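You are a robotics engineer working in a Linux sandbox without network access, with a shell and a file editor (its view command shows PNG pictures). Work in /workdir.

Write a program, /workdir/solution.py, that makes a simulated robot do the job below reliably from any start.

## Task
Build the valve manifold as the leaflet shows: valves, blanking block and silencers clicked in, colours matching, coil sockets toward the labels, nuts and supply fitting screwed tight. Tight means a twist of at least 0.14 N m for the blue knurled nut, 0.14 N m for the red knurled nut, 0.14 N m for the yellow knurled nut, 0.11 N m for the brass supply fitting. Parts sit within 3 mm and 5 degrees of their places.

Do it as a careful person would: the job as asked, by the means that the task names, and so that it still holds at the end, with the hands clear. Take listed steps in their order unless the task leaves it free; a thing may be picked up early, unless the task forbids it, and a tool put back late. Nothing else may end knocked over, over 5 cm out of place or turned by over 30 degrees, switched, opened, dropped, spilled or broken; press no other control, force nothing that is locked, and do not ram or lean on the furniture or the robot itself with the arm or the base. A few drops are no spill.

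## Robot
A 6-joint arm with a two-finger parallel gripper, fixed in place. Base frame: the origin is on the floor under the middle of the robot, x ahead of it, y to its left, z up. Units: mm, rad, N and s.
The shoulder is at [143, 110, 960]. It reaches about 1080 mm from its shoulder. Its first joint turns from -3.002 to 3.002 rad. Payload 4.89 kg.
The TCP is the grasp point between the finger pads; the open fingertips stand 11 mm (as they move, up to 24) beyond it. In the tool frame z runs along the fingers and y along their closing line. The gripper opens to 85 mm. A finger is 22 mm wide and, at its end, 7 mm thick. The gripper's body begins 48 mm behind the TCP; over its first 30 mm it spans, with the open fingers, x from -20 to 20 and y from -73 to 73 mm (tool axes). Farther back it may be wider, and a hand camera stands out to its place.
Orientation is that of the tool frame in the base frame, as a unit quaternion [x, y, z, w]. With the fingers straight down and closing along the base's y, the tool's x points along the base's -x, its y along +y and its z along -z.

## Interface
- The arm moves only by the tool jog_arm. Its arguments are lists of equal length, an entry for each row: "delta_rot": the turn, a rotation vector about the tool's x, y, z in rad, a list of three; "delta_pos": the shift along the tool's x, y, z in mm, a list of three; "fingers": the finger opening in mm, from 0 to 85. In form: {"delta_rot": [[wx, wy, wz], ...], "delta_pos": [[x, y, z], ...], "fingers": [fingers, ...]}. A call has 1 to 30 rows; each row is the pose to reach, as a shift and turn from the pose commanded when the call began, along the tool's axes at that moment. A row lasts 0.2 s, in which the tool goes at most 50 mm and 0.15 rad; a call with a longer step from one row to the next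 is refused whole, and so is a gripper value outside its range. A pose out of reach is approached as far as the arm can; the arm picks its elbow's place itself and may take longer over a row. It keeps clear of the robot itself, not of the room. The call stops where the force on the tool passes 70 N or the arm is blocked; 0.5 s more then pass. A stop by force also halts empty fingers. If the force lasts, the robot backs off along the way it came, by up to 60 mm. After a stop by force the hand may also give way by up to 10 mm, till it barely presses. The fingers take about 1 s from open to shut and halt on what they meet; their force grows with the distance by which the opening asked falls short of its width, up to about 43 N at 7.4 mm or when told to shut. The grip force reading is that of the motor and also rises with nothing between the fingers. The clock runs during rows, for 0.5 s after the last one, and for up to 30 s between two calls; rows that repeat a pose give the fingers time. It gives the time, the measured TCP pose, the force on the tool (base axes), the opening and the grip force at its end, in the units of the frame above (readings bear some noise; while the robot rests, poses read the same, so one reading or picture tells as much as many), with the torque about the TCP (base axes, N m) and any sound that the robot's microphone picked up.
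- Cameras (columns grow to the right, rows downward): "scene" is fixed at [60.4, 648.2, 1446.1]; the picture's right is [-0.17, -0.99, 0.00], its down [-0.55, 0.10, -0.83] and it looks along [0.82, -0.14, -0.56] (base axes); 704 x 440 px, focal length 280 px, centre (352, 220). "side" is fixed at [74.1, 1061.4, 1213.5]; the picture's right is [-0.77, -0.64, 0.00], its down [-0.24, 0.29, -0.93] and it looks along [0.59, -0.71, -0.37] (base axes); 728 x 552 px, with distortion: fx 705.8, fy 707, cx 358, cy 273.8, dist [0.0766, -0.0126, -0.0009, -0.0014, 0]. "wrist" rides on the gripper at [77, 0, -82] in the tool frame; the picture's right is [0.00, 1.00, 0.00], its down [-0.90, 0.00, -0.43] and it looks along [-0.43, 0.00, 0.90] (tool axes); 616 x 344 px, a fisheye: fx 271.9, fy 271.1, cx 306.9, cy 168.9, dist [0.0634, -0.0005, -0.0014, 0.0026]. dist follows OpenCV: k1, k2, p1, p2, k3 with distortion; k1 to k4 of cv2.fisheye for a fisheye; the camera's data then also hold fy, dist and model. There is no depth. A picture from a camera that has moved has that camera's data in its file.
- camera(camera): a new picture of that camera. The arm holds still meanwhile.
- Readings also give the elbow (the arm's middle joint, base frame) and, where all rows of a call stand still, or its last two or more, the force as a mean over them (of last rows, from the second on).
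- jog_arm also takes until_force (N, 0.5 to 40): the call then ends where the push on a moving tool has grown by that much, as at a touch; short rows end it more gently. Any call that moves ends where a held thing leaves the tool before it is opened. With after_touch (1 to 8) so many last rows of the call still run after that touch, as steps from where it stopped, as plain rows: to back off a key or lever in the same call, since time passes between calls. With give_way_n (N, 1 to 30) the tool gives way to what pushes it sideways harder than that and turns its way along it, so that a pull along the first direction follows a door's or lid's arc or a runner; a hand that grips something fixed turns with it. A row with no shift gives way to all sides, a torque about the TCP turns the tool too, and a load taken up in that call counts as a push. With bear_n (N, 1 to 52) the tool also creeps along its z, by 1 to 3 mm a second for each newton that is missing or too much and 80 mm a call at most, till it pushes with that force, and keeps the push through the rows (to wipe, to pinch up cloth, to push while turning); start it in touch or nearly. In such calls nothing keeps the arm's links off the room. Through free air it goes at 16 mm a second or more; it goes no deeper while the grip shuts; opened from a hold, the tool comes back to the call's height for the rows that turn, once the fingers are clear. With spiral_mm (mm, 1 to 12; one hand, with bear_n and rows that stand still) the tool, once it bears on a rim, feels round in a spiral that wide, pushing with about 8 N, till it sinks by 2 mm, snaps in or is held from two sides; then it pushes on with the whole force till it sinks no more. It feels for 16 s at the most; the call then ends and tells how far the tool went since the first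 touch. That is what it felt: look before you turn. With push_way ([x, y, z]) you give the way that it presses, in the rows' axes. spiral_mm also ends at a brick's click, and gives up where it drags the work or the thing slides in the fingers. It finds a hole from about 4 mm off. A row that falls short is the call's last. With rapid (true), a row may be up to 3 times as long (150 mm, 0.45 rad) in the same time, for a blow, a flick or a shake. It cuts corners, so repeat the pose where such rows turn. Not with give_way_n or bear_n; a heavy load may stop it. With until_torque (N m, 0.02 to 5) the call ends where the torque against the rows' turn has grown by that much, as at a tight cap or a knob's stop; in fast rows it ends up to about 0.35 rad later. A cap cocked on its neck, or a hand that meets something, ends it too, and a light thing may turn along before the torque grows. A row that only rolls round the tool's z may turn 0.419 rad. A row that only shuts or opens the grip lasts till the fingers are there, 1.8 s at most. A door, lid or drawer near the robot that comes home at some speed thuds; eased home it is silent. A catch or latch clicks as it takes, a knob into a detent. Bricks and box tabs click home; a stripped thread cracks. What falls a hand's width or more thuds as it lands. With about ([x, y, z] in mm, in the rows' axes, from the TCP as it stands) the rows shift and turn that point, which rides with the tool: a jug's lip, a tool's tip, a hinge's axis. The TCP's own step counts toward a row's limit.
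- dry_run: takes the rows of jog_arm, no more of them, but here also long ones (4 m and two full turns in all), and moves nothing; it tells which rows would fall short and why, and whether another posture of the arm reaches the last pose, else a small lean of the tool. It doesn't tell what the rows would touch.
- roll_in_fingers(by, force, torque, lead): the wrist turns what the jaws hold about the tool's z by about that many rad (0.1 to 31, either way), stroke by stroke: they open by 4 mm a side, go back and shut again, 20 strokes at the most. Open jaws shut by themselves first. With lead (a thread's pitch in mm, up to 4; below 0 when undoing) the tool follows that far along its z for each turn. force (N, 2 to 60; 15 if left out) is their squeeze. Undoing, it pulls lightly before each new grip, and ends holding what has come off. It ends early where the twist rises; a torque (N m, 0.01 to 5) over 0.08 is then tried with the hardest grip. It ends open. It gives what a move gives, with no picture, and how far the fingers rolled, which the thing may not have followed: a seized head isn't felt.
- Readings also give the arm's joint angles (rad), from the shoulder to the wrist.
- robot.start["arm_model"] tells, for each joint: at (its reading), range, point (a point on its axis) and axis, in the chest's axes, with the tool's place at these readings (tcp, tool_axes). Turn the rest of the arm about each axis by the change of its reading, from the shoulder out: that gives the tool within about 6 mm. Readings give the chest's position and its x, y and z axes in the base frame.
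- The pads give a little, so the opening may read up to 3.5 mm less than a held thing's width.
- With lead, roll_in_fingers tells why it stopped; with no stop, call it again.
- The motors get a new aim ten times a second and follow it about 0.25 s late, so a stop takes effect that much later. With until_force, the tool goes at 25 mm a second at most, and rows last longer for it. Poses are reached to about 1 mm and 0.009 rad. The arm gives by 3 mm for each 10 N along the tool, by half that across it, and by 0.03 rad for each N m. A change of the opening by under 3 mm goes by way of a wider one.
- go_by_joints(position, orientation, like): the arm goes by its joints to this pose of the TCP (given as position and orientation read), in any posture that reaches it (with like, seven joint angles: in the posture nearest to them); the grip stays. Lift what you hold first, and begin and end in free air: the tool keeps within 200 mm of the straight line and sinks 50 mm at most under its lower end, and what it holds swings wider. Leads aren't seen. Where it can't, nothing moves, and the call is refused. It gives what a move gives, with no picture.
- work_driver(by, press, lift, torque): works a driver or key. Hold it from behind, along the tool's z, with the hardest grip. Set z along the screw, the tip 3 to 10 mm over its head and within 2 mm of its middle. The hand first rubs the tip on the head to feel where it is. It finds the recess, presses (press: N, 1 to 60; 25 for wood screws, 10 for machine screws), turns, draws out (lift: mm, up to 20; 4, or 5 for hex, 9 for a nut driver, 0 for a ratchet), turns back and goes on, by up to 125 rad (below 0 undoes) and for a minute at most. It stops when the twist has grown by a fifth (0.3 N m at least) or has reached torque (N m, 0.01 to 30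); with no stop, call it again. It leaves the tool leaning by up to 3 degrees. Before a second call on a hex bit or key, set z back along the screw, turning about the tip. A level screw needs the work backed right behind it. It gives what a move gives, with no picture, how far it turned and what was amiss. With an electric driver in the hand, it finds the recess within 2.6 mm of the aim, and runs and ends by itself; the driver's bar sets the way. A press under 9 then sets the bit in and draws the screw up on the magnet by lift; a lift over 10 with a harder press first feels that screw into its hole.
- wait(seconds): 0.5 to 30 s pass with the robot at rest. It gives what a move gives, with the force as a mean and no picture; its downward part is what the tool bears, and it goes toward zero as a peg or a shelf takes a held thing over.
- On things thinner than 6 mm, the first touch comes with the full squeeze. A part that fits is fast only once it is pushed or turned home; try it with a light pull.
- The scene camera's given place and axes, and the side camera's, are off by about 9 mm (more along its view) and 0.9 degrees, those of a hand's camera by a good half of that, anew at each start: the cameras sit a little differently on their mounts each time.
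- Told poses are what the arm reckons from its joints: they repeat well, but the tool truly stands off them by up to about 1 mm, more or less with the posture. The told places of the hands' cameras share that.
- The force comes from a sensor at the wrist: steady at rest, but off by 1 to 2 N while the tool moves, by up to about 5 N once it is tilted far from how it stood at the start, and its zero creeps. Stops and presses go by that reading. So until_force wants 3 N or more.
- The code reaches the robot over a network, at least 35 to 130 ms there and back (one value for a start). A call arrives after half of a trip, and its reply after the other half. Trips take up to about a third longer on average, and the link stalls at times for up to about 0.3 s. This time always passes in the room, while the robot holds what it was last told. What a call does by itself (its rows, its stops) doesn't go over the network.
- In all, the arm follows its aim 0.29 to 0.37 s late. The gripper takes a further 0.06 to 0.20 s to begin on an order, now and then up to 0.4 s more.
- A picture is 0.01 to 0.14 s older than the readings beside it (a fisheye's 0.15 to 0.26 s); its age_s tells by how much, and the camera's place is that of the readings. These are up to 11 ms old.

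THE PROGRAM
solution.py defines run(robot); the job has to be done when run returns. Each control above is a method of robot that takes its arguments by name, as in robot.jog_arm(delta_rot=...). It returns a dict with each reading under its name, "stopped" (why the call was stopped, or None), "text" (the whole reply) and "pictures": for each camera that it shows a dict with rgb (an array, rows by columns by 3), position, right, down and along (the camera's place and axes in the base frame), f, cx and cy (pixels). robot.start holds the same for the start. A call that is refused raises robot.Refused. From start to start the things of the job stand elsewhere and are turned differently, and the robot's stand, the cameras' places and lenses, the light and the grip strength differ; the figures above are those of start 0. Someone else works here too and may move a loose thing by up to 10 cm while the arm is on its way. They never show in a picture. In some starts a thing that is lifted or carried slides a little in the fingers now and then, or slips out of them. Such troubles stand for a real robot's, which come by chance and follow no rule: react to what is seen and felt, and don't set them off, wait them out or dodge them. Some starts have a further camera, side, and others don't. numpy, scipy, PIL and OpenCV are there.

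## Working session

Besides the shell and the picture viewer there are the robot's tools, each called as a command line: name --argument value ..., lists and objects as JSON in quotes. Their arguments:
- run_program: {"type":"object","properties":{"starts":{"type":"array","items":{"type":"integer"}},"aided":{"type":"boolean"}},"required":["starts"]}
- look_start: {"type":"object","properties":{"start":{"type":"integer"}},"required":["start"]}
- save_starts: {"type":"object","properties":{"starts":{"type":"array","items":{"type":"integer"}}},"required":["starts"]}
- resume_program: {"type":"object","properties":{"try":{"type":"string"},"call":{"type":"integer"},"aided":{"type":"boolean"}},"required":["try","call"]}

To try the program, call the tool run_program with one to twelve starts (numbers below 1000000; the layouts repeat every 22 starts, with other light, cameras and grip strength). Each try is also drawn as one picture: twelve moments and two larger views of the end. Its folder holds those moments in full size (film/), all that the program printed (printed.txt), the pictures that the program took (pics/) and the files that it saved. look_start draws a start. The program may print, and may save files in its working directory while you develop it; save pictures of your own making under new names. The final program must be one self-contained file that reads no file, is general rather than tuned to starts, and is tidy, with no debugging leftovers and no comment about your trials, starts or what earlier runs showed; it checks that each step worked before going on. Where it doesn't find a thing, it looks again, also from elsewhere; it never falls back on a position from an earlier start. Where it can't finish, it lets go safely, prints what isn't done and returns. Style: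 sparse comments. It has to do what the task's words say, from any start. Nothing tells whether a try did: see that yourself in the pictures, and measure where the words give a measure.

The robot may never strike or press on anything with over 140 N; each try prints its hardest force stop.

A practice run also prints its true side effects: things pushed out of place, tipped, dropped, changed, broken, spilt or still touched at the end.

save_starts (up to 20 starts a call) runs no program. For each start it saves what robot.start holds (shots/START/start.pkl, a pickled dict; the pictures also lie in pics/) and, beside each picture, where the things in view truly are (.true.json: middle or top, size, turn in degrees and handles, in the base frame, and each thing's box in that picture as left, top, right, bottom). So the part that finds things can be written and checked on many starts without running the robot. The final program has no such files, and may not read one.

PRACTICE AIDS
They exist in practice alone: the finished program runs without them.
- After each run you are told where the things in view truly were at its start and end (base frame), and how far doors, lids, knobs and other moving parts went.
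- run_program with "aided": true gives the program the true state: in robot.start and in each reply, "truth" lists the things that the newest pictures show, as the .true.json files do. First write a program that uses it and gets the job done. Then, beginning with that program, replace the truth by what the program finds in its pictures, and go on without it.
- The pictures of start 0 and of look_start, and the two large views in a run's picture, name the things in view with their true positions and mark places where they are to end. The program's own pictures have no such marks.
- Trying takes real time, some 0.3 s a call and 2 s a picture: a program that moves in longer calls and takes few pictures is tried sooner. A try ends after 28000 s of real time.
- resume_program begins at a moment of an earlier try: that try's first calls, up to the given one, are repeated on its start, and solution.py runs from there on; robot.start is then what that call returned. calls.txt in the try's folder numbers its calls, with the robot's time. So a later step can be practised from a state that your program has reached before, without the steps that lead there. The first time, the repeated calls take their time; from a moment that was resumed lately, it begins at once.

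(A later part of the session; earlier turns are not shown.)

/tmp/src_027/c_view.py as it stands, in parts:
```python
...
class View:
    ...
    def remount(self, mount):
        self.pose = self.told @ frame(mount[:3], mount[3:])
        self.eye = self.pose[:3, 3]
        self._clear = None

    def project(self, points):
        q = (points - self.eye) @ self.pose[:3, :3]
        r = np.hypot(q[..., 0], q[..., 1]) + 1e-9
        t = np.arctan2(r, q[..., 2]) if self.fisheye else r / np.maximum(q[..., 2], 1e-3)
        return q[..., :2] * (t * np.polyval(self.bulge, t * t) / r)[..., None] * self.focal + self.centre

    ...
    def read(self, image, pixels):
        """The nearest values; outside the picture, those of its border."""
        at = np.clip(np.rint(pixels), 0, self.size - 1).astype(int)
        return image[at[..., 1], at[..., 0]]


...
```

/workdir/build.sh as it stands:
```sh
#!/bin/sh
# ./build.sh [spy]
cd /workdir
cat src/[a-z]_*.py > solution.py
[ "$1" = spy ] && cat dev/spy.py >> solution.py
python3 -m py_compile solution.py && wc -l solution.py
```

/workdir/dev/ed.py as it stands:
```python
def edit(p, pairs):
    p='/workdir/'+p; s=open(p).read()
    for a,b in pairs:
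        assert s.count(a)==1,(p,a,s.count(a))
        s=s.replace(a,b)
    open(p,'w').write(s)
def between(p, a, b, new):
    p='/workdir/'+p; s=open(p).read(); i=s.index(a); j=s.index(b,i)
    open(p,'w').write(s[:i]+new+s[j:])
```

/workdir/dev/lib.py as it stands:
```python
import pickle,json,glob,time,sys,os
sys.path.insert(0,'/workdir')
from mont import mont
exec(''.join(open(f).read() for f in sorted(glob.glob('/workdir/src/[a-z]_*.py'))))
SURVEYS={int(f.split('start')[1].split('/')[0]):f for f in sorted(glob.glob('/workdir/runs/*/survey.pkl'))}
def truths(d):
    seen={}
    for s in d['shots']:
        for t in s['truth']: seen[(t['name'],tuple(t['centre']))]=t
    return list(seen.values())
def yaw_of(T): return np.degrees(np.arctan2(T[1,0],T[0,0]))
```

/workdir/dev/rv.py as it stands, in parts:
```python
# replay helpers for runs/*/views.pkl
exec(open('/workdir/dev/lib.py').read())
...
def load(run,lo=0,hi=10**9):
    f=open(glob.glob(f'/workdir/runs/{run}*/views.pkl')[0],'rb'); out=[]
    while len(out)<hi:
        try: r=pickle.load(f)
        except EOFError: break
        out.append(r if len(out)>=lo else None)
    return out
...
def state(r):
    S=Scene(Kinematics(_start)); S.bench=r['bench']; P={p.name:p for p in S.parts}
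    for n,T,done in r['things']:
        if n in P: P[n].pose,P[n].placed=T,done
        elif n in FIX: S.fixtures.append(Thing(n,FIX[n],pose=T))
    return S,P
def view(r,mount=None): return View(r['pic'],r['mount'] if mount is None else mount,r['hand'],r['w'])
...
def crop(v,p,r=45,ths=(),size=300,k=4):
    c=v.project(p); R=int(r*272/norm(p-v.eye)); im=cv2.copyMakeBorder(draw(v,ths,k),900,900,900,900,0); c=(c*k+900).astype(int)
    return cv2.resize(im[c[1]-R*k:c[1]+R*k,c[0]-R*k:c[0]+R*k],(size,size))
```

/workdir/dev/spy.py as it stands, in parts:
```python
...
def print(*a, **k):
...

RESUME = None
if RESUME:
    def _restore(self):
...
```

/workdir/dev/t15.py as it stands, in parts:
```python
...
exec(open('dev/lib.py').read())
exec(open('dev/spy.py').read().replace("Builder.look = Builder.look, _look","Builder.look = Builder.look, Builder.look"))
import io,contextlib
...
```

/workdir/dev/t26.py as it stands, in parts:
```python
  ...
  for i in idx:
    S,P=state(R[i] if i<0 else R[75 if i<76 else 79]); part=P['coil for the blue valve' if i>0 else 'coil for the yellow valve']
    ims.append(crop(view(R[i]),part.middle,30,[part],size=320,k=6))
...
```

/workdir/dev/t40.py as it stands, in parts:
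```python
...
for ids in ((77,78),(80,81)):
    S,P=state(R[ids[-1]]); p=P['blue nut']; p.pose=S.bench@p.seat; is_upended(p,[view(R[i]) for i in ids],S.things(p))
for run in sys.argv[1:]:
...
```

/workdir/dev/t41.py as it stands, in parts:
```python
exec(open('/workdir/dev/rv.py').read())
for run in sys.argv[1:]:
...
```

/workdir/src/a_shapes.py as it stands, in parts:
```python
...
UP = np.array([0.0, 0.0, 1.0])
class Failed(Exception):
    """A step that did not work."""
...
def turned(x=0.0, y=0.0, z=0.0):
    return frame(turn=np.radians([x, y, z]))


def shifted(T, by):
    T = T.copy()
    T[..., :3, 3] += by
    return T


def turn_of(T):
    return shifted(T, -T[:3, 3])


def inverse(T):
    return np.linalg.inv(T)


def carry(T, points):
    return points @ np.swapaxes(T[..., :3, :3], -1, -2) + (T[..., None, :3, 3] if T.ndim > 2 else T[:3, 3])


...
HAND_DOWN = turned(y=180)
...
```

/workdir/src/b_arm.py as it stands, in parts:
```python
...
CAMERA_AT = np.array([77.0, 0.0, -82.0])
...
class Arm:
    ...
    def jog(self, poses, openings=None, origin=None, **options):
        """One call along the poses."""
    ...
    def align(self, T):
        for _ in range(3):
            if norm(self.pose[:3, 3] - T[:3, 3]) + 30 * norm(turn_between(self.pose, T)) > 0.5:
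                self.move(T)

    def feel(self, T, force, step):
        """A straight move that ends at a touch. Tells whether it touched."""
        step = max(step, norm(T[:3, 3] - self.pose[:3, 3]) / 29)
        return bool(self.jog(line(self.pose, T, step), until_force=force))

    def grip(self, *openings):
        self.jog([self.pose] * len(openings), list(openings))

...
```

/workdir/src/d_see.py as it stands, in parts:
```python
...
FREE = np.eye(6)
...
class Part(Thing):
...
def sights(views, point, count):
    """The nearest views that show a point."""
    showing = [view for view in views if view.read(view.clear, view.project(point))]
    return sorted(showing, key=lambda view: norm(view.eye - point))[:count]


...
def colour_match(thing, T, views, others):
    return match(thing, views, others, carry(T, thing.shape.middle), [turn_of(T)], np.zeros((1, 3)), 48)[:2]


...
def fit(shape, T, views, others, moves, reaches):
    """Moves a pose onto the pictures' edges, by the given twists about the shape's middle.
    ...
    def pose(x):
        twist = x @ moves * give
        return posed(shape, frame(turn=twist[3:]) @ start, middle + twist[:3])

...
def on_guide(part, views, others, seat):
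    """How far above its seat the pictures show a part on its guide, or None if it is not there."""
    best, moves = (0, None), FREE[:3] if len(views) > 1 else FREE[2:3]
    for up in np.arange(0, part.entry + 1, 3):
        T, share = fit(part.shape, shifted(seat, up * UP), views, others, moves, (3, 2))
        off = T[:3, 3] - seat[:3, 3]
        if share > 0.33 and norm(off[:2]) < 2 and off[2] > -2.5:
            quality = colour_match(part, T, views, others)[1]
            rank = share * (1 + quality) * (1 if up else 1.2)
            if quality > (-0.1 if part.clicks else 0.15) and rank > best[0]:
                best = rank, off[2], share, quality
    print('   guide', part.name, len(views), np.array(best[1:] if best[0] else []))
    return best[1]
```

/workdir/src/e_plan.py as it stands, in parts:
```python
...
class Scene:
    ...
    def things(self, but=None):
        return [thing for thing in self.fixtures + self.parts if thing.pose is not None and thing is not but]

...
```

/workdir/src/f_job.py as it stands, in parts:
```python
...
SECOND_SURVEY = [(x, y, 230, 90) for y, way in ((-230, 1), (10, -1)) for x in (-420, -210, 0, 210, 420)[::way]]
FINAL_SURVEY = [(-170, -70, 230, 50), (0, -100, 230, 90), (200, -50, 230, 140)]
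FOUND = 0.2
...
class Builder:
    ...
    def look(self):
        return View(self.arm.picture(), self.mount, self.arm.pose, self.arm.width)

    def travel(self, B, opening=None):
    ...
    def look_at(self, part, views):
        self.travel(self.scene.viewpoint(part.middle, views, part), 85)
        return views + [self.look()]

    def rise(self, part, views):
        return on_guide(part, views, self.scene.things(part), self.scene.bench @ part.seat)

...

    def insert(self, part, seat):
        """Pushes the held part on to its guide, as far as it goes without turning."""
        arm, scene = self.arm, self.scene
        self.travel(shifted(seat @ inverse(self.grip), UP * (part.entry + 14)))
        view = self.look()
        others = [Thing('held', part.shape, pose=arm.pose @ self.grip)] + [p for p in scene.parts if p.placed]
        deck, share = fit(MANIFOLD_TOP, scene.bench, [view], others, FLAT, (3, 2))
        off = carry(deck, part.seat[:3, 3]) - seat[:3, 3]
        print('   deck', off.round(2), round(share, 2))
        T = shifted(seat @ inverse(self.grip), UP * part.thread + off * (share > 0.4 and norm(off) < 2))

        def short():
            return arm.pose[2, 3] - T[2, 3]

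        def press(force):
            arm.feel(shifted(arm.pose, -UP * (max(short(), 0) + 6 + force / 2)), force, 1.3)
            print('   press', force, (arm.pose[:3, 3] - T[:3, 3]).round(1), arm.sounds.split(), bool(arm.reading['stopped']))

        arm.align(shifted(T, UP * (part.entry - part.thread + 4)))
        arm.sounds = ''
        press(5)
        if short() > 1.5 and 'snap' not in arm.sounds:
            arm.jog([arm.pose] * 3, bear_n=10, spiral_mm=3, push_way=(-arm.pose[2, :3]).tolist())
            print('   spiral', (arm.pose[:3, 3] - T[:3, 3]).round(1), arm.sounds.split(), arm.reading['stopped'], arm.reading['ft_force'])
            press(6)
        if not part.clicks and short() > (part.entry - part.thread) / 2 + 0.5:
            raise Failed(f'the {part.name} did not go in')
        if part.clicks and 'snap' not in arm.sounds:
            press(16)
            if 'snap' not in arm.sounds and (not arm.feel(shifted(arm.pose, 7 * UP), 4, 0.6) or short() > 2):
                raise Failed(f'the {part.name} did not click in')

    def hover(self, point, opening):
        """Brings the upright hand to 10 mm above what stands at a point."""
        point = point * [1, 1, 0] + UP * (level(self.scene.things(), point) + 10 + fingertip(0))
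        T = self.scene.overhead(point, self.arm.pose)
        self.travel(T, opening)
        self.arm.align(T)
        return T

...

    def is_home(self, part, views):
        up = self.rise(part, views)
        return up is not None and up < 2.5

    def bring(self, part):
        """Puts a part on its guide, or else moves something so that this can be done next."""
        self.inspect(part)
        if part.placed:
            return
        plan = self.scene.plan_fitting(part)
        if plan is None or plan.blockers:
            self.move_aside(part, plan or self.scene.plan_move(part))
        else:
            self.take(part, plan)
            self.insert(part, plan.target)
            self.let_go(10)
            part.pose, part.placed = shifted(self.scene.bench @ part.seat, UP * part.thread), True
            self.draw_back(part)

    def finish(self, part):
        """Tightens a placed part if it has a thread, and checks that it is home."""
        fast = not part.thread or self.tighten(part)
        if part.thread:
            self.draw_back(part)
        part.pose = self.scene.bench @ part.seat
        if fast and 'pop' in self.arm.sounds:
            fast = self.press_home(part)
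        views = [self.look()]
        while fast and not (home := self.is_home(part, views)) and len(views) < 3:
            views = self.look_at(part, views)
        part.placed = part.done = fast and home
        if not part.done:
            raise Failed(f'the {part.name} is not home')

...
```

```bash
cd /workdir && export OMP_NUM_THREADS=1 OPENBLAS_NUM_THREADS=1 && python3 - <<'EOF'
exec(open('/workdir/dev/rv.py').read())
R=load('031_start18'); print(len(R),[ (r['tag'],r['time']) for r in R[-4:]], R[-1]['mount'])
S,P=state(R[-1]); V=[view(r) for r in R[-3:]]
for n in ('blue','red','yellow'):
  p=P[n+' nut']; seat=S.bench@p.seat
  for up in (0,3,6,9):
    T,share=fit(p.shape,shifted(seat,up*UP),V,S.things(p),FREE[:3],(3,2))
    print(n,up,(T[:3,3]-seat[:3,3]).round(1),round(share,2),np.round(colour_match(p,T,V,S.things(p)),2))
p=P['blue nut']
cv2.imwrite('/workdir/v/a.png',np.hstack([crop(v,p.middle,40,[p,P['coil for the blue valve']],400) for v in V]))
import os
for f in sorted(glob.glob('/workdir/runs/03*/views.pkl')+glob.glob('/workdir/runs/027*/views.pkl')):
    run=f.split('/')[-2]; R=load(run,14,15)
    if len(R)<15: continue
    r=R[14]; L=open(f.replace('views.pkl','log.txt')).read()
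    print(run,r['mount'][:3].round(1),np.degrees(r['mount'][3:]).round(2),r['bench'][:3,3].round(1),np.degrees(np.arctan2(r['bench'][1,0],r['bench'][0,0])).round(2),r['offset'].round(1))
EOF
```

```text
95 [('finish', 1531.9), ('survey', 1599.6), ('survey', 1602.8), ('survey', 1606.1)] [ 5.66  5.78 -4.64 -0.    0.   -0.  ]
blue 0 [-0.2  2.6  1.7] 0.7 [0.29 0.63]
blue 3 [-0.2  2.1  1.2] 0.68 [0.29 0.63]
blue 6 [-1.4 -3.6  2.6] 0.27 [0.11 0.24]
blue 9 [-1.7 -8.6 -1.6] 0.24 [0.04 0.09]
red 0 [-0.5  0.5 -0.8] 0.61 [0.49 0.69]
red 3 [-0.6  0.4 -0.4] 0.48 [0.5  0.69]
red 6 [-0.2  0.1  7.2] 0.25 [0.16 0.21]
red 9 [-0.2 -0.3  8.4] 0.28 [0.08 0.11]
yellow 0 [-0.4  0.  -0.8] 0.7 [0.36 0.8 ]
yellow 3 [-0.3 -0.  -0.8] 0.71 [0.36 0.79]
yellow 6 [-0.2 -0.1  7.3] 0.32 [0.11 0.23]
yellow 9 [ 0.1 -0.4  7.6] 0.33 [0.09 0.19]
027_start0 [-3.1 -2.9 10.1] [-0.28  0.37 -0.16] [695.4 335.6 740. ] -90.0 [ 0.6  0.5 -0. ]
027_start13 [-1.5  6.7 -1.9] [-0.3   0.14 -0.17] [694.9 236.  740. ] -89.94 [ 0.8  0.1 -0.2]
027_start16 [-0.9  0.7  0.6] [-0.36 -0.06  0.11] [844.2 185.4 740. ] -90.01 [-0.8  0.4  0. ]
027_start18 [ 5.2  5.2 -4.5] [-0.34  0.29 -0.01] [ 727.5 -111.6  740. ] -134.96 [-1.1  1.  -0.1]
027_start3 [-2.5 -2.1 -5.1] [-0.2   0.32 -0.43] [695.  284.4 740. ] -90.03 [ 0.3 -1.   0. ]
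027_start4 [ 2.2  1.3 -0.6] [ 0.04  0.4  -0.08] [843.9 234.7 740. ] -89.93 [-1.  -0.7  0.3]
027_start41 [6.8 0.  2.1] [0.27 0.   0.02] [ 692.6 -289.7  740. ] -135.04 [-0.7  0.4 -0. ]
027_start6 [-1.8  3.8  3.4] [-0.38 -0.25 -0.16] [795.6 285.1 740. ] -89.99 [1.  0.4 0.1]
030_start1 [ 5.6  5.8 -4.5] [-0.19  0.21  0.03] [ 727.6 -111.7  740. ] -134.97 [-1.   1.1 -0.1]
030_start18 [ 5.6  5.8 -4.5] [-0.19  0.21  0.03] [ 727.6 -111.7  740. ] -134.97 [-1.   1.1 -0.1]
030_start5 [-2.  -5.   4.7] [-0.12  0.07  0.03] [695.5 336.2 740. ] -89.99 [ 0.3  0.8 -0.1]
030_start7 [6.  1.1 2.7] [ 0.08  0.   -0.07] [694.1 334.  740. ] -89.97 [-0.8 -0.9  0.2]
030_start8 [ 0.4 -1.8 -3.4] [-0.43 -0.64 -0.03] [645.2 235.6 740. ] -89.9 [-0.7 -0.2  0.1]
030_start9 [0.2 0.5 5.5] [-0.37 -0.    0.44] [695.3 284.4 740. ] -89.96 [ 0.5 -0.8  0.1]
031_start12 [2.2 5.  2.2] [ 0.13  0.2  -0.37] [745.7 285.6 740. ] -89.93 [1.  0.1 0.1]
031_start14 [-3.5  4.7  3.4] [-0.99 -0.28  0.25] [795.4 235.7 740. ] -90.0 [-0.8  1.1  0.3]
031_start18 [ 5.7  5.8 -4.6] [-0.21  0.21 -0.02] [ 727.7 -111.7  740. ] -134.96 [-1.2  1.1 -0.1]
031_start21 [-0.9 -2.7  2.8] [ 0.68 -0.13 -0.01] [645.2 285.5 740. ] -90.05 [ 0.4  0.7 -0.1]
031_start8 [ 0.3 -1.8 -3.4] [-0.44 -0.65 -0.01] [645.1 235.5 740. ] -89.95 [-0.7 -0.3  0.1]
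031_start9 [0.2 0.6 5.4] [-0.33 -0.    0.45] [695.3 284.4 740. ] -89.97 [ 0.4 -0.9  0.1]
```

View /workdir/v/a.png

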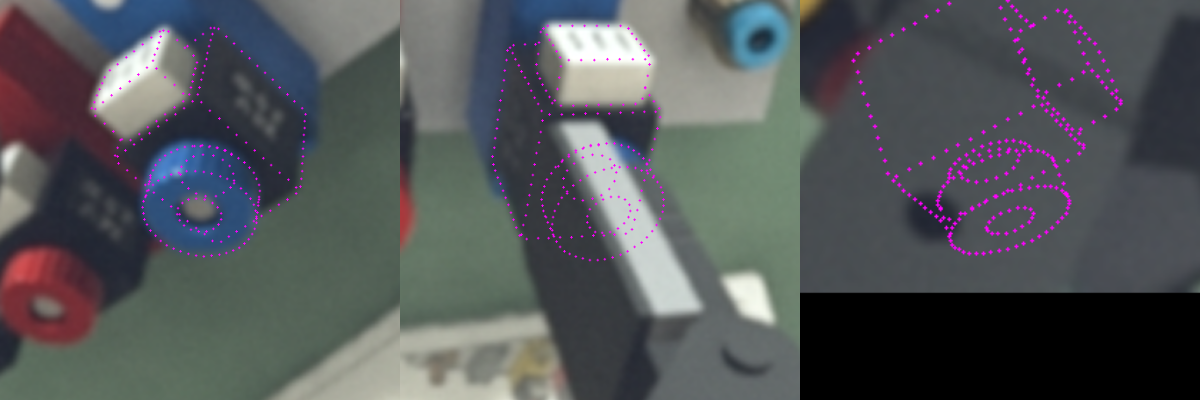

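```bash
cd /workdir && export OMP_NUM_THREADS=1 OPENBLAS_NUM_THREADS=1 && sed -i "s#runs/{run}\*/views.pkl#runs/{run}/views.pkl#" dev/rv.py && python3 - <<'EOF'
import sys; sys.path.insert(0,'dev')
from ed import *
between('src/f_job.py',"    def insert(self, part, seat):","    def hover(self",'''    def insert(self, part, seat):
        """Pushes the held part on to its guide, as far as it goes without turning."""
        arm, stroke = self.arm, part.entry - part.thread
        T = shifted(seat @ inverse(self.grip), UP * part.thread)

        def short():
            return arm.pose[2, 3] - T[2, 3]

        def press(force):
            arm.feel(shifted(arm.pose, -UP * (max(short(), 0) + 6 + force / 2)), force, 1.3)
            print('   press', force, (arm.pose[:3, 3] - T[:3, 3]).round(1), arm.sounds.split(), bool(arm.reading['stopped']))

        self.travel(shifted(T, UP * (stroke + 14)))
        arm.align(shifted(T, UP * (stroke + 4)))
        arm.sounds = ''
        press(5)
        if 'snap' not in arm.sounds and (part.clicks or short() > 1.5):
            arm.grip(arm.width - 8)
            if short() > 1.5:
                arm.jog([arm.pose] * 3, bear_n=10, spiral_mm=3, push_way=(-arm.pose[2, :3]).tolist())
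                print('   spiral', (arm.pose[:3, 3] - T[:3, 3]).round(1), arm.sounds.split(), arm.reading['stopped'], arm.reading['ft_force'], arm.width)
            press(16 if part.clicks and 'snap' not in arm.sounds else 6)
        if not part.clicks and short() > stroke / 2 + 0.5:
            raise Failed(f'the {part.name} did not go in')
        if part.clicks and 'snap' not in arm.sounds:
            if not arm.feel(shifted(arm.pose, 7 * UP), 4, 0.6) or short() > 2:
                raise Failed(f'the {part.name} did not click in')

''')
edit('src/d_see.py',[("""    best, moves = (0, None), FREE[:3] if len(views) > 1 else FREE[2:3]
""","""    views = sights(views, carry(seat, part.shape.middle), 4) or views[-1:]
    best, moves = (0, None), FREE[:3] if len(views) > 1 else FREE[2:3]
""")])
edit('src/f_job.py',[("""    def is_home(self, part, views):
        up = self.rise(part, views)
        return up is not None and up < 2.5
""","""    def is_home(self, part, views):
        \"\"\"Whether a part is seen in its seat; in doubt, from other sides.\"\"\"
        closer = []
        while (up := self.rise(part, closer + views[-1:] if closer else views)) is None or up > 2.5:
            if len(closer) > 1:
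                return False
            closer = self.look_at(part, views[-1:] + closer)[1:]
        return True
"""),("""        views = [self.look()]
        while fast and not (home := self.is_home(part, views)) and len(views) < 3:
            views = self.look_at(part, views)
        part.placed = part.done = fast and home
""","""        part.placed = part.done = fast and self.is_home(part, [self.look()])
""")])
edit('dev/spy.py',[("RESUME = None\n","""STRESS = 0
if STRESS:
    _insert, _rng = Builder.insert, np.random.default_rng(int(_tm.time()))
    def _biased(self, part, seat):
        a = _rng.uniform(0, 7); d = STRESS * np.array([np.cos(a), np.sin(a), 0]); print('   bias', d.round(1))
        return _insert(self, part, shifted(seat, d))
    Builder.insert = _biased

RESUME = None
""")])
EOF
python3 - <<'EOF'
exec(open('/workdir/dev/rv.py').read())
# which final views show which parts
R=load('031_start18'); r=R[-1]; S,P=state(r)
def test(stops):
    out=[]
    for *eye,heading in stops:
        T = turn_of(S.bench) @ turned(z=heading) @ HAND_DOWN
        T = shifted(T, carry(S.bench, np.array(eye)) - T[:3, :3] @ CAMERA_AT)
        v=view(r); rel=inverse(r['hand'])@v.told; v.told=T@rel; v.hand=T; v.remount(np.zeros(6))
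        out.append([np.mean(v.read(v.clear,v.project(carry(p.pose,p.shape.edge)))).round(1) for p in S.parts])
    print(stops); print(np.array(out))
test(FINAL_SURVEY)
test([(-130, -40, 250, 50), (-10, -40, 250, 90), (120, -30, 250, 130)])
test([(-130, -30, 260, 70), (-10, -40, 260, 90), (110, -30, 260, 110)])
EOF
```

```text
[(-170, -70, 230, 50), (0, -100, 230, 90), (200, -50, 230, 140)]
[[1.  1.  0.8 0.3 0.  0.  0.  1.  0.7 0.1 1.  1.  0. ]
 [1.  0.8 1.  1.  1.  1.  1.  0.8 1.  1.  0.  1.  1. ]
 [0.  0.  0.4 0.7 1.  1.  1.  0.  0.2 0.7 0.  0.  0.9]]
[(-130, -40, 250, 50), (-10, -40, 250, 90), (120, -30, 250, 130)]
[[1.  1.  1.  0.8 0.5 0.  1.  1.  1.  0.4 1.  1.  0. ]
 [1.  1.  1.  1.  1.  1.  1.  1.  1.  1.  1.  1.  1. ]
 [0.8 0.4 0.9 1.  1.  1.  1.  0.4 0.8 1.  0.  0.  1. ]]
[(-130, -30, 260, 70), (-10, -40, 260, 90), (110, -30, 260, 110)]
[[1. 1. 1. 1. 1. 1. 1. 1. 1. 1. 1. 1. 1.]
 [1. 1. 1. 1. 1. 1. 1. 1. 1. 1. 1. 1. 1.]
 [1. 1. 1. 1. 1. 1. 1. 1. 1. 1. 1. 1. 1.]]
```

```bash
cd /workdir && export OMP_NUM_THREADS=1 OPENBLAS_NUM_THREADS=1 && python3 - <<'EOF'
import sys; sys.path.insert(0,'dev')
from ed import *
between('src/f_job.py',"    def is_home(self","    def bring(self",'''    def is_home(self, part, views):
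        """Whether a part is seen in its seat; in doubt, from two more sides."""
        for again in range(3):
            views = self.look_at(part, views) if again else views
            up = self.rise(part, views)
            if up is not None and up < 2.5:
                return True
        return False

''')
edit('src/f_job.py',[("FINAL_SURVEY = [(-170, -70, 230, 50), (0, -100, 230, 90), (200, -50, 230, 140)]","FINAL_SURVEY = [(-130, -30, 260, 70), (-10, -40, 260, 90), (110, -30, 260, 110)]")])
EOF
./build.sh spy && sed -i 's/^STRESS = 0/STRESS = 1.6/' solution.py
```

```text
1816 solution.py
```

run_program --starts '[21,18,20,17]' --aided true

```text
start 21: the program crashed; ended at 1483 s after 452 calls; force stops 0; side effects: none; picture: runs/032_start21/film.png
truly, at the start (base frame, mm): black solenoid coil middle [521.0, 326.0, 754.0], turned -71.0 degrees; black solenoid coil middle [643.0, 19.0, 758.0], turned -17.0 degrees; black solenoid coil middle [427.0, -72.0, 754.0], turned -95.0 degrees; blue air valve middle [786.0, 660.0, 772.0], turned -5.0 degrees; blue knurled nut middle [434.0, 76.0, 746.0], turned -82.0 degrees; red air valve middle [457.0, 446.0, 772.0], turned -178.0 degrees; red knurled nut middle [551.0, 82.0, 746.0], turned 113.0 degrees; yellow air valve middle [482.0, 227.0, 772.0], turned 156.0 degrees; yellow knurled nut middle [824.0, -21.0, 746.0], turned 172.0 degrees; grey blanking block middle [436.0, 532.0, 749.0], turned 64.0 degrees; bronze silencer middle [759.0, 70.0, 761.0], turned 85.0 degrees; bronze silencer middle [668.0, -146.0, 761.0], turned 146.0 degrees; brass supply fitting middle [488.0, 162.0, 754.0], turned 71.0 degrees; white fitting block middle [505.0, 45.0, 749.0], turned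 -90.0 degrees; cream coil tray middle [640.0, -5.0, 745.0], turned -90.0 degrees
truly, at the end (base frame, mm): black solenoid coil middle [652.0, 309.0, 816.0], turned -92.0 degrees; black solenoid coil middle [652.0, 358.0, 816.0], turned -90.0 degrees; black solenoid coil middle [652.0, 261.0, 817.0], turned -91.0 degrees; blue air valve middle [645.0, 357.0, 808.0], turned -89.0 degrees; blue knurled nut middle [657.0, 357.0, 836.0], turned -80.0 degrees; red air valve middle [645.0, 309.0, 808.0], turned -91.0 degrees; red knurled nut middle [657.0, 309.0, 836.0], turned 119.0 degrees; yellow air valve middle [645.0, 261.0, 809.0], turned -90.0 degrees; yellow knurled nut middle [642.0, 238.0, 782.0], turned -69.0 degrees; grey blanking block middle [645.0, 213.0, 785.0], turned -90.0 degrees; bronze silencer middle [665.0, 163.0, 785.0], turned 82.0 degrees; bronze silencer middle [625.0, 163.0, 785.0], turned 172.0 degrees; brass supply fitting middle [645.0, 409.0, 783.0], turned 135.0 degrees; cream coil tray middle [640.0, -5.0, 745.0], turned -90.0 degrees; white fitting block middle [505.0, 45.0, 749.0], turned -90.0 degrees; leaflet middle [917.0, 311.0, 873.0], turned -81.0 degrees
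v50 Trying again: the part slipped out of the fingers.
v58 Trying again: the part slipped out of the fingers.
v64 Trying again: the part slipped out of the fingers.
v83 Trying again: the yellow nut is not home.
v87 Trying again: no way to take hold of the yellow nut.
v89 Trying again: no way to take hold of the yellow nut.
dev abort

start 18: the program ran to its end; ended at 1504 s after 418 calls; force stops 0; side effects: none; picture: runs/032_start18/film.png
truly, at the start (base frame, mm): black solenoid coil middle [559.0, -48.0, 754.0], turned 168.0 degrees; black solenoid coil middle [377.0, -286.0, 754.0], turned 21.0 degrees; black solenoid coil middle [572.0, -468.0, 754.0], turned -177.0 degrees; blue air valve middle [671.0, 138.0, 772.0], turned -10.0 degrees; blue knurled nut middle [816.0, -151.0, 746.0], turned 66.0 degrees; red air valve middle [1056.0, -79.0, 772.0], turned -119.0 degrees; red knurled nut middle [421.0, -428.0, 746.0], turned -86.0 degrees; yellow air valve middle [630.0, 21.0, 772.0], turned 9.0 degrees; yellow knurled nut middle [349.0, -377.0, 746.0], turned -157.0 degrees; grey blanking block middle [780.0, 230.0, 749.0], turned -117.0 degrees; bronze silencer middle [450.0, -99.0, 761.0], turned 2.0 degrees; bronze silencer middle [506.0, -356.0, 765.0], turned 29.0 degrees; brass supply fitting middle [730.0, -214.0, 751.0], turned 70.0 degrees; white fitting block middle [460.0, -184.0, 749.0], turned -135.0 degrees; cream coil tray middle [535.0, -309.0, 745.0], turned -129.0 degrees
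truly, at the end (base frame, mm): black solenoid coil middle [784.0, -67.0, 816.0], turned -135.0 degrees; black solenoid coil middle [716.0, -134.0, 816.0], turned -136.0 degrees; black solenoid coil middle [750.0, -101.0, 816.0], turned -136.0 degrees; blue air valve middle [779.0, -62.0, 808.0], turned -135.0 degrees; blue knurled nut middle [788.0, -70.0, 836.0], turned 46.0 degrees; red air valve middle [745.0, -96.0, 808.0], turned -136.0 degrees; red knurled nut middle [754.0, -104.0, 836.0], turned -52.0 degrees; yellow air valve middle [711.0, -130.0, 808.0], turned -136.0 degrees; yellow knurled nut middle [720.0, -138.0, 836.0], turned -109.0 degrees; grey blanking block middle [677.0, -164.0, 785.0], turned -135.0 degrees; bronze silencer middle [628.0, -185.0, 785.0], turned 1.0 degrees; bronze silencer middle [656.0, -213.0, 785.0], turned 48.0 degrees; brass supply fitting middle [816.0, -25.0, 783.0], turned 46.0 degrees; leaflet middle [895.0, -294.0, 873.0], turned -127.0 degrees; cream coil tray middle [535.0, -309.0, 745.0], turned -129.0 degrees; white fitting block middle [460.0, -184.0, 749.0], turned -135.0 degrees
v76 The manifold is built.

start 20: the program ran to its end; ended at 1583 s after 418 calls; force stops 0; side effects: none; picture: runs/032_start20/film.png
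truly, at the start (base frame, mm): black solenoid coil middle [728.0, 403.0, 754.0], turned -38.0 degrees; black solenoid coil middle [543.0, 278.0, 754.0], turned 127.0 degrees; black solenoid coil middle [787.0, -69.0, 754.0], turned -78.0 degrees; blue air valve middle [450.0, 374.0, 772.0], turned 3.0 degrees; blue knurled nut middle [497.0, 204.0, 746.0], turned 104.0 degrees; red air valve middle [556.0, 559.0, 776.0], turned 111.0 degrees; red knurled nut middle [444.0, 43.0, 746.0], turned 97.0 degrees; yellow air valve middle [530.0, 701.0, 772.0], turned -111.0 degrees; yellow knurled nut middle [494.0, 338.0, 746.0], turned 26.0 degrees; grey blanking block middle [441.0, 537.0, 749.0], turned 90.0 degrees; bronze silencer middle [570.0, -107.0, 761.0], turned 166.0 degrees; bronze silencer middle [516.0, 166.0, 761.0], turned 77.0 degrees; brass supply fitting middle [693.0, 304.0, 760.0], turned 126.0 degrees; white fitting block middle [505.0, 45.0, 749.0], turned -90.0 degrees; cream coil tray middle [640.0, -5.0, 745.0], turned -90.0 degrees
truly, at the end (base frame, mm): black solenoid coil middle [652.0, 357.0, 816.0], turned -91.0 degrees; black solenoid coil middle [652.0, 261.0, 816.0], turned -91.0 degrees; black solenoid coil middle [652.0, 309.0, 816.0], turned -92.0 degrees; blue air valve middle [645.0, 357.0, 808.0], turned -91.0 degrees; blue knurled nut middle [657.0, 357.0, 836.0], turned 114.0 degrees; red air valve middle [645.0, 309.0, 808.0], turned -91.0 degrees; red knurled nut middle [657.0, 309.0, 836.0], turned 33.0 degrees; yellow air valve middle [645.0, 261.0, 808.0], turned -91.0 degrees; yellow knurled nut middle [657.0, 261.0, 836.0], turned -23.0 degrees; grey blanking block middle [645.0, 213.0, 785.0], turned -90.0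 degrees; bronze silencer middle [625.0, 163.0, 785.0], turned -169.0 degrees; bronze silencer middle [665.0, 163.0, 785.0], turned 79.0 degrees; brass supply fitting middle [645.0, 409.0, 783.0], turned 165.0 degrees; leaflet middle [901.0, 323.0, 873.0], turned -97.0 degrees; cream coil tray middle [640.0, -5.0, 745.0], turned -90.0 degrees; white fitting block middle [505.0, 45.0, 749.0], turned -90.0 degrees
v47 Trying again: the part slipped out of the fingers.
v72 The manifold is built.

start 17: the program ran to its end; ended at 1492 s after 407 calls; force stops 0; side effects: none; picture: runs/032_start17/film.png
truly, at the start (base frame, mm): black solenoid coil middle [620.0, -211.0, 754.0], turned -86.0 degrees; black solenoid coil middle [444.0, 164.0, 754.0], turned 79.0 degrees; black solenoid coil middle [650.0, 1.0, 758.0], turned 35.0 degrees; blue air valve middle [511.0, 329.0, 772.0], turned -76.0 degrees; blue knurled nut middle [482.0, 246.0, 746.0], turned 86.0 degrees; red air valve middle [451.0, 494.0, 772.0], turned -75.0 degrees; red knurled nut middle [433.0, -2.0, 746.0], turned -84.0 degrees; yellow air valve middle [442.0, 393.0, 772.0], turned -102.0 degrees; yellow knurled nut middle [447.0, -95.0, 746.0], turned 70.0 degrees; grey blanking block middle [610.0, 549.0, 753.0], turned 111.0 degrees; bronze silencer middle [848.0, -181.0, 761.0], turned -85.0 degrees; bronze silencer middle [451.0, 84.0, 761.0], turned -154.0 degrees; brass supply fitting middle [771.0, 50.0, 754.0], turned -134.0 degrees; white fitting block middle [505.0, -5.0, 749.0], turned -90.0 degrees; leaflet middle [840.0, 350.0, 873.0], turned -86.0 degrees; cream coil tray middle [640.0, -55.0, 745.0], turned -90.0 degrees
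truly, at the end (base frame, mm): black solenoid coil middle [652.0, 259.0, 816.0], turned -90.0 degrees; black solenoid coil middle [652.0, 211.0, 816.0], turned -91.0 degrees; black solenoid coil middle [652.0, 307.0, 816.0], turned -90.0 degrees; blue air valve middle [645.0, 307.0, 808.0], turned -89.0 degrees; blue knurled nut middle [657.0, 307.0, 836.0], turned 76.0 degrees; red air valve middle [645.0, 259.0, 808.0], turned -91.0 degrees; red knurled nut middle [657.0, 259.0, 836.0], turned -105.0 degrees; yellow air valve middle [645.0, 211.0, 808.0], turned -91.0 degrees; yellow knurled nut middle [657.0, 211.0, 836.0], turned 85.0 degrees; grey blanking block middle [645.0, 163.0, 785.0], turned -90.0 degrees; bronze silencer middle [665.0, 113.0, 785.0], turned -69.0 degrees; bronze silencer middle [625.0, 113.0, 785.0], turned -146.0 degrees; brass supply fitting middle [645.0, 359.0, 783.0], turned -135.0 degrees; leaflet middle [840.0, 350.0, 873.0], turned -86.0 degrees; cream coil tray middle [640.0, -55.0, 745.0], turned -90.0 degrees; white fitting block middle [505.0, -5.0, 749.0], turned -90.0 degrees
v15 Trying again: the supply fitting is not where it was.
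v72 The manifold is built.
```

```bash
cd /workdir && grep -h -E "^\[v|bias|press|spiral|Trying|roll|home" runs/032_start21/log.txt | cut -c1-150 | sed -E 's/stopped in row 3: it sank and bears again, or is held from two sides; the commanded pose is now the measured one/SANK/; s/yaw.*//' | tail -90
```

```text
[v14 t72] supply fitting: [487.7 162.5 756. ] 
   bias [ 0.9 -1.3  0. ]
   press 5 [0.6 0.6 0.8] [] True
   roll 18.5 None [646.1 409.3 804.1] None
   roll 6.685 the twist at the wrist rose to the torque asked for [645.7 409.3 804. ] None
[v18 t229] blue valve: [786.9 660.3 753. ] 
[v21 t270] blue valve: [764.9 191.  753. ] 
   bias [1.  1.2 0. ]
   press 5 [-0.3 -0.5  9.4] [] True
   spiral [-0.5 -1.4  3.5] ['snap'] SANK [
   press 6 [-0.5 -1.4  3.5] ['snap'] True
[v25 t314] red valve: [457.2 446.8 753. ] 
   bias [-0.7 -1.5  0. ]
   press 5 [0.7 0.4 5.9] [] True
   spiral [1.  1.3 0.1] ['snap'] SANK [0.6
   press 6 [1.  1.3 0.1] ['snap'] True
[v29 t362] yellow valve: [482.8 227.  753. ] 
   bias [-1.1  1.1  0. ]
   press 5 [ 1.  -0.4  6. ] [] True
   spiral [ 1.5 -1.5 -0.1] ['snap'] SANK [
   press 6 [ 1.5 -1.5 -0.1] ['snap'] True
[v33 t407] blanking block: [436.7 533.1 749. ] 
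   bias [ 0.9 -1.3  0. ]
   press 5 [0.6 0.5 6.2] [] True
   spiral [0.3 1.3 0.2] ['snap'] SANK [0.2
   press 6 [0.3 1.3 0.2] ['snap'] True
[v37 t452] rear silencer: [759.7  70.  768.8] 
   bias [-1.4 -0.8  0. ]
   press 5 [ 0.4 -0.7 11.5] [] True
   spiral [ 1.5  0.8 -1.9] ['snap'] SANK [
   press 6 [ 1.4  0.8 -1.9] ['snap'] True
[v41 t499] front silencer: [ 668.  -146.   768.8] 
   bias [-1.2 -1.   0. ]
   press 5 [-0.4  0.1 12. ] [] True
   spiral [ 1.4  1.  -1.3] ['snap'] SANK [
   press 6 [ 1.4  1.  -1.3] ['snap'] True
[v45 t548] coil for the blue valve: [644.   24.5 758. ] 
   bias [0.7 1.4 0. ]
   press 5 [ 0.1 -0.1 31.9] [] True
   spiral [ 0.7 -1.3  4.7] [] SANK [-0.4, 
   press 6 [ 0.6 -1.3  4.7] [] True
[v49 t592] coil for the red valve: [526.3 327.9 754. ] 
   bias [-0.7  1.4  0. ]
Trying again: the part slipped out of the fingers.
[v57 t656] coil for the red valve: [632.9 330.4 815.8] 
Trying again: the part slipped out of the fingers.
[v60 t693] coil for the red valve: [505.1 390.5 755. ] 
[v63 t732] coil for the red valve: [504.4 390.7 754. ] 
   bias [-1.6 -0.4  0. ]
Trying again: the part slipped out of the fingers.
[v66 t765] coil for the red valve: [503.9 391.1 754.1] 
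   bias [-0.2  1.6  0. ]
   press 5 [-0.  -0.  27.2] [] True
   spiral [ 0.8 -2.   0.2] [] SANK [-0.6, 
   press 6 [ 0.9 -2.   0.1] [] True
[v70 t818] coil for the yellow valve: [431.8 -72.1 754. ] 
   bias [-0.6  1.5  0. ]
   press 5 [-0.  -0.  27.2] [] True
   spiral [ 1.1 -1.3  0.3] [] SANK [-0.8, 
   press 6 [ 1.2 -1.3  0.3] [] True
[v74 t868] blue nut: [434.6  76.3 748.2] 
   bias [ 1.6 -0.1  0. ]
   press 5 [-0.2  0.   0. ] [] True
   roll 18.326 None [658.5 357.1 862.4] pop
   roll 15.708 None [657.7 357.2 857.2] snap
   roll 3.997 it has come off its thread and is still held [657.6 357.4 857.8] pop
   roll 0.0 it has come off its thread and is still held [657.8 357.8 858. ] None
   roll 0.506 it has come off its thread and is still held [657.5 357.  857.9] None
   roll 0.471 the twist at the wrist rose to the torque asked for [657.5 356.9 857.8] snap
   home blue nut -0.3 []
[v78 t1123] red nut: [551.5  82.6 748.2] 
   bias [-1.3 -0.9  0. ]
   press 5 [ 0.5 -0.2  0.8] [] True
   roll 2.967 it has come off its thread and is still held [658.  308.9 864. ] pop
   roll 18.85 None [657.  308.9 861.7] None
   roll 6.283 it has come off its thread and is still held [657.1 308.7 859.3] None
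   roll 1.047 it has come off its thread and is still held [657.6 309.4 858.3] None
   roll 2.094 it has come off its thread and is still held [657.8 309.6 858.1] None
   roll 8.029 the twist at the wrist rose to the torque asked for [657.7 308.1 858.2] snap
   home red nut -0.0 []
[v82 t1373] yellow nut: [824.  -20.7 748.2] 
   bias [-1.5 -0.5  0. ]
   press 5 [-0.2 -0.4 -6.2] [] True
   roll 2.443 the grip shut on nothing [657.1 261.1 861.9] pop
Trying again: the yellow nut is not home.
[v87 t1453] yellow nut: [641.5 237.7 784.2] 
Trying again: no way to take hold of the yellow nut.
[v89 t1483] yellow nut: [641.5 238.2 784.2] 
Trying again: no way to take hold of the yellow nut.
```

```bash
cd /workdir && for s in 18 20 17; do echo == $s; grep -h -E "^\[v|bias|press|spiral|Trying" runs/032_start$s/log.txt | sed -E 's/stopped in row 3: it sank and bears again, or is held from two sides; the commanded pose is now the measured one/SANK/; s/^\[v[0-9]+ t[0-9]+\] ([a-z ]+):.*/@\1/' | tr -d '\n' | tr '@' '\n' | tr -s ' ' | grep -E "spiral|Trying" | cut -c1-250; done
```

```text
== 18
supply fitting bias [-0.4 -1.6 0. ] press 5 [0. 0.2 2.4] [] True spiral [-1.2 1.4 -2.4] [] None [-15.2, 6.1, 8.3] 21.3 press 6 [-1.2 1.4 -2.4] [] True
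blue valve bias [-1.5 -0.5 0. ] press 5 [-0.2 -0.1 6.9] [] True spiral [1.5 0.7 0.1] ['snap'] SANK [0.3, 0.0, 0.9] 24.0 press 6 [1.5 0.7 0.1] ['snap'] True
yellow valve bias [-0.9 1.3 0. ] press 5 [ 0.4 -0.8 4.8] [] True spiral [ 0.6 -1.4 -0.1] ['snap'] SANK [0.9, -0.9, -0.5] 24.0 press 6 [ 0.6 -1.4 -0.2] ['snap'] True
rear silencer bias [-0.9 1.3 0. ] press 5 [ 0.3 -0.1 11.9] [] True spiral [ 1.1 -1.6 -1.3] ['snap'] SANK [0.9, 0.2, 0.8] 14.9 press 6 [ 1.1 -1.6 -1.3] ['snap'] True
front silencer bias [-0.2 -1.6 0. ] press 5 [ 0.4 0.7 11.1] [] True spiral [-0. 1.6 -0.1] ['snap'] SANK [0.5, 0.7, 1.0] 14.9 press 6 [-0. 1.6 -0.1] ['snap'] True
coil for the blue valve bias [-0.7 -1.4 0. ] press 5 [ 0.9 0.5 26.9] [] True spiral [1. 1.1 0.4] [] SANK [0.6, 0.5, 1.1] 24.0 press 6 [1. 1.1 0.4] [] True
coil for the red valve bias [ 0. -1.6 0. ] press 5 [ 0. -0.3 27. ] [] True spiral [-0.2 1.5 -0.2] [] SANK [0.7, 0.4, 0.6] 24.0 press 6 [-0.2 1.5 -0.2] [] True
coil for the yellow valve bias [ 1.4 -0.7 0. ] press 5 [ 0.3 0.6 27. ] [] True spiral [-1.8 1.5 0.1] [] SANK [0.8, -0.1, 0.9] 24.0 press 6 [-1.8 1.5 0.1] [] True
== 20
blue valve bias [1.1 1.2 0. ] press 5 [-0. -0.4 5.9] [] True spiral [-0.6 -1. -0. ] ['snap'] SANK [-1.0, -0.1, -0.2] 24.0 press 6 [-0.6 -1. -0. ] ['snap'] True
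red valve bias [1.5 0.6 0. ] press 5 [-0.9 -0.4 5.8] [] True spiral [-1.3 -0.4 0.1] ['snap'] SANK [-0.6, -0.5, 0.4] 24.0 press 6 [-1.3 -0.4 0.1] ['snap'] True
yellow valve bias [1.3 1. 0. ] press 5 [-0.5 -0.1 6.2] [] True spiral [-0.6 -0.8 0.6] ['snap'] SANK [-0.5, 0.0, 0.4] 24.0 press 6 [-0.6 -0.8 0.6] ['snap'] True
blanking block bias [-1.3 0.9 0. ] press 5 [1. 0.2 6.2] [] True spiral [ 1.9 -0.5 0.1] ['snap'] SANK [1.2, 0.1, 0.5] 24.0 press 6 [ 1.9 -0.5 0.1] ['snap'] True
front silencer bias [ 1.5 -0.5 0. ] press 5 [ 0.1 0.4 12.4] [] True spiral [-1.5 0.8 -0.8] ['snap'] SANK [0.3, 0.4, 0.2] 14.7 press 6 [-1.6 0.8 -0.8] ['snap'] True
coil for the blue valve bias [-0.8 1.4 0. ] press 5 [ 0.4 -1.1 26.4] [] True spiral [ 0.1 -2.4 0.3] ['pop'] SANK [-0.1, 0.3, 0.4] 24.0 press 6 [ 0.3 -1.8 0.4] ['pop', 'snap'] True
coil for the red valve bias [0.2 1.6 0. ]Trying again: the part slipped out of the fingers.
coil for the red valve bias [ 1.4 -0.8 0. ] press 5 [-0.4 0. 26.3] [] True spiral [-1.1 0.5 -0.1] [] SANK [0.4, 0.1, 0.3] 24.0 press 6 [-1.1 0.5 -0.1] [] True
coil for the yellow valve bias [1.3 0.9 0. ] press 5 [-0.3 -0.1 26.2] [] True spiral [-0.9 -0.5 -0.1] [] SANK [0.0, 0.5, 0.3] 24.0 press 6 [-0.9 -0.5 -0.1] [] True
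== 17
supply fittingTrying again: the supply fitting is not where it was.
supply fitting bias [ 0.2 -1.6 0. ] press 5 [0.1 0.2 2.9] [] True spiral [ 0.1 1.6 -0. ] [] SANK [0.4, 1.9, 0.6] 22.0 press 6 [ 0.1 1.6 -0. ] [] True
blue valve bias [1.1 1.2 0. ] press 5 [-0.2 -0.2 6.2] [] True spiral [-0.8 -1.2 0.5] ['snap'] SANK [-0.2, 0.7, 0.6] 23.9 press 6 [-0.8 -1.2 0.5] ['snap'] True
red valve bias [1.5 0.6 0. ] press 5 [-0.7 -0.5 5.9] [] True spiral [-1. -0.1 0.1] ['snap'] SANK [-0.5, 0.1, 0.3] 23.9 press 6 [-1. -0.1 0.1] ['snap'] True
yellow valve bias [1.3 1. 0. ] press 5 [-0. -0.2 6.1] [] True spiral [-0.5 -0.8 -0. ] ['snap'] SANK [-0.8, 0.1, 0.7] 23.9 press 6 [-0.5 -0.8 -0. ] ['snap'] True
blanking block bias [-1.3 0.9 0. ] press 5 [ 1. -0.5 6. ] [] True spiral [ 1.8 -0.6 0.3] ['snap'] SANK [-0.7, 0.1, 0.8] 23.9 press 6 [ 1.7 -0.6 0.3] ['snap'] True
rear silencer bias [1.6 0.1 0. ] press 5 [ 0.2 -0.4 12.2] [] True spiral [-1.8 -0. 0.1] ['snap'] SANK [-0.7, -0.1, 1.2] 14.8 press 6 [-1.8 -0. 0.1] ['snap'] True
front silencer bias [ 1.5 -0.5 0. ] press 5 [ 0.7 -0.1 11.9] [] True spiral [-2. 0.8 -0.1] ['snap'] SANK [-0.6, -0.3, 0.2] 14.8 press 6 [-2. 0.8 -0.1] ['snap'] True
coil for the red valve bias [0.2 1.6 0. ] press 5 [ 0.1 -0. 27. ] [] True spiral [ 0.1 -1.5 -0.3] [] SANK [0.0, 0.0, 1.1] 23.9 press 6 [ 0.1 -1.5 -0.3] [] True
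coil for the yellow valve bias [ 1.4 -0.8 0. ] press 5 [ 0. -0.3 27.2] [] True spiral [-1.8 1.3 0.3] [] SANK [0.4, 0.3, 0.6] 23.9 press 6 [-1.8 1.3 0.3] [] True
```

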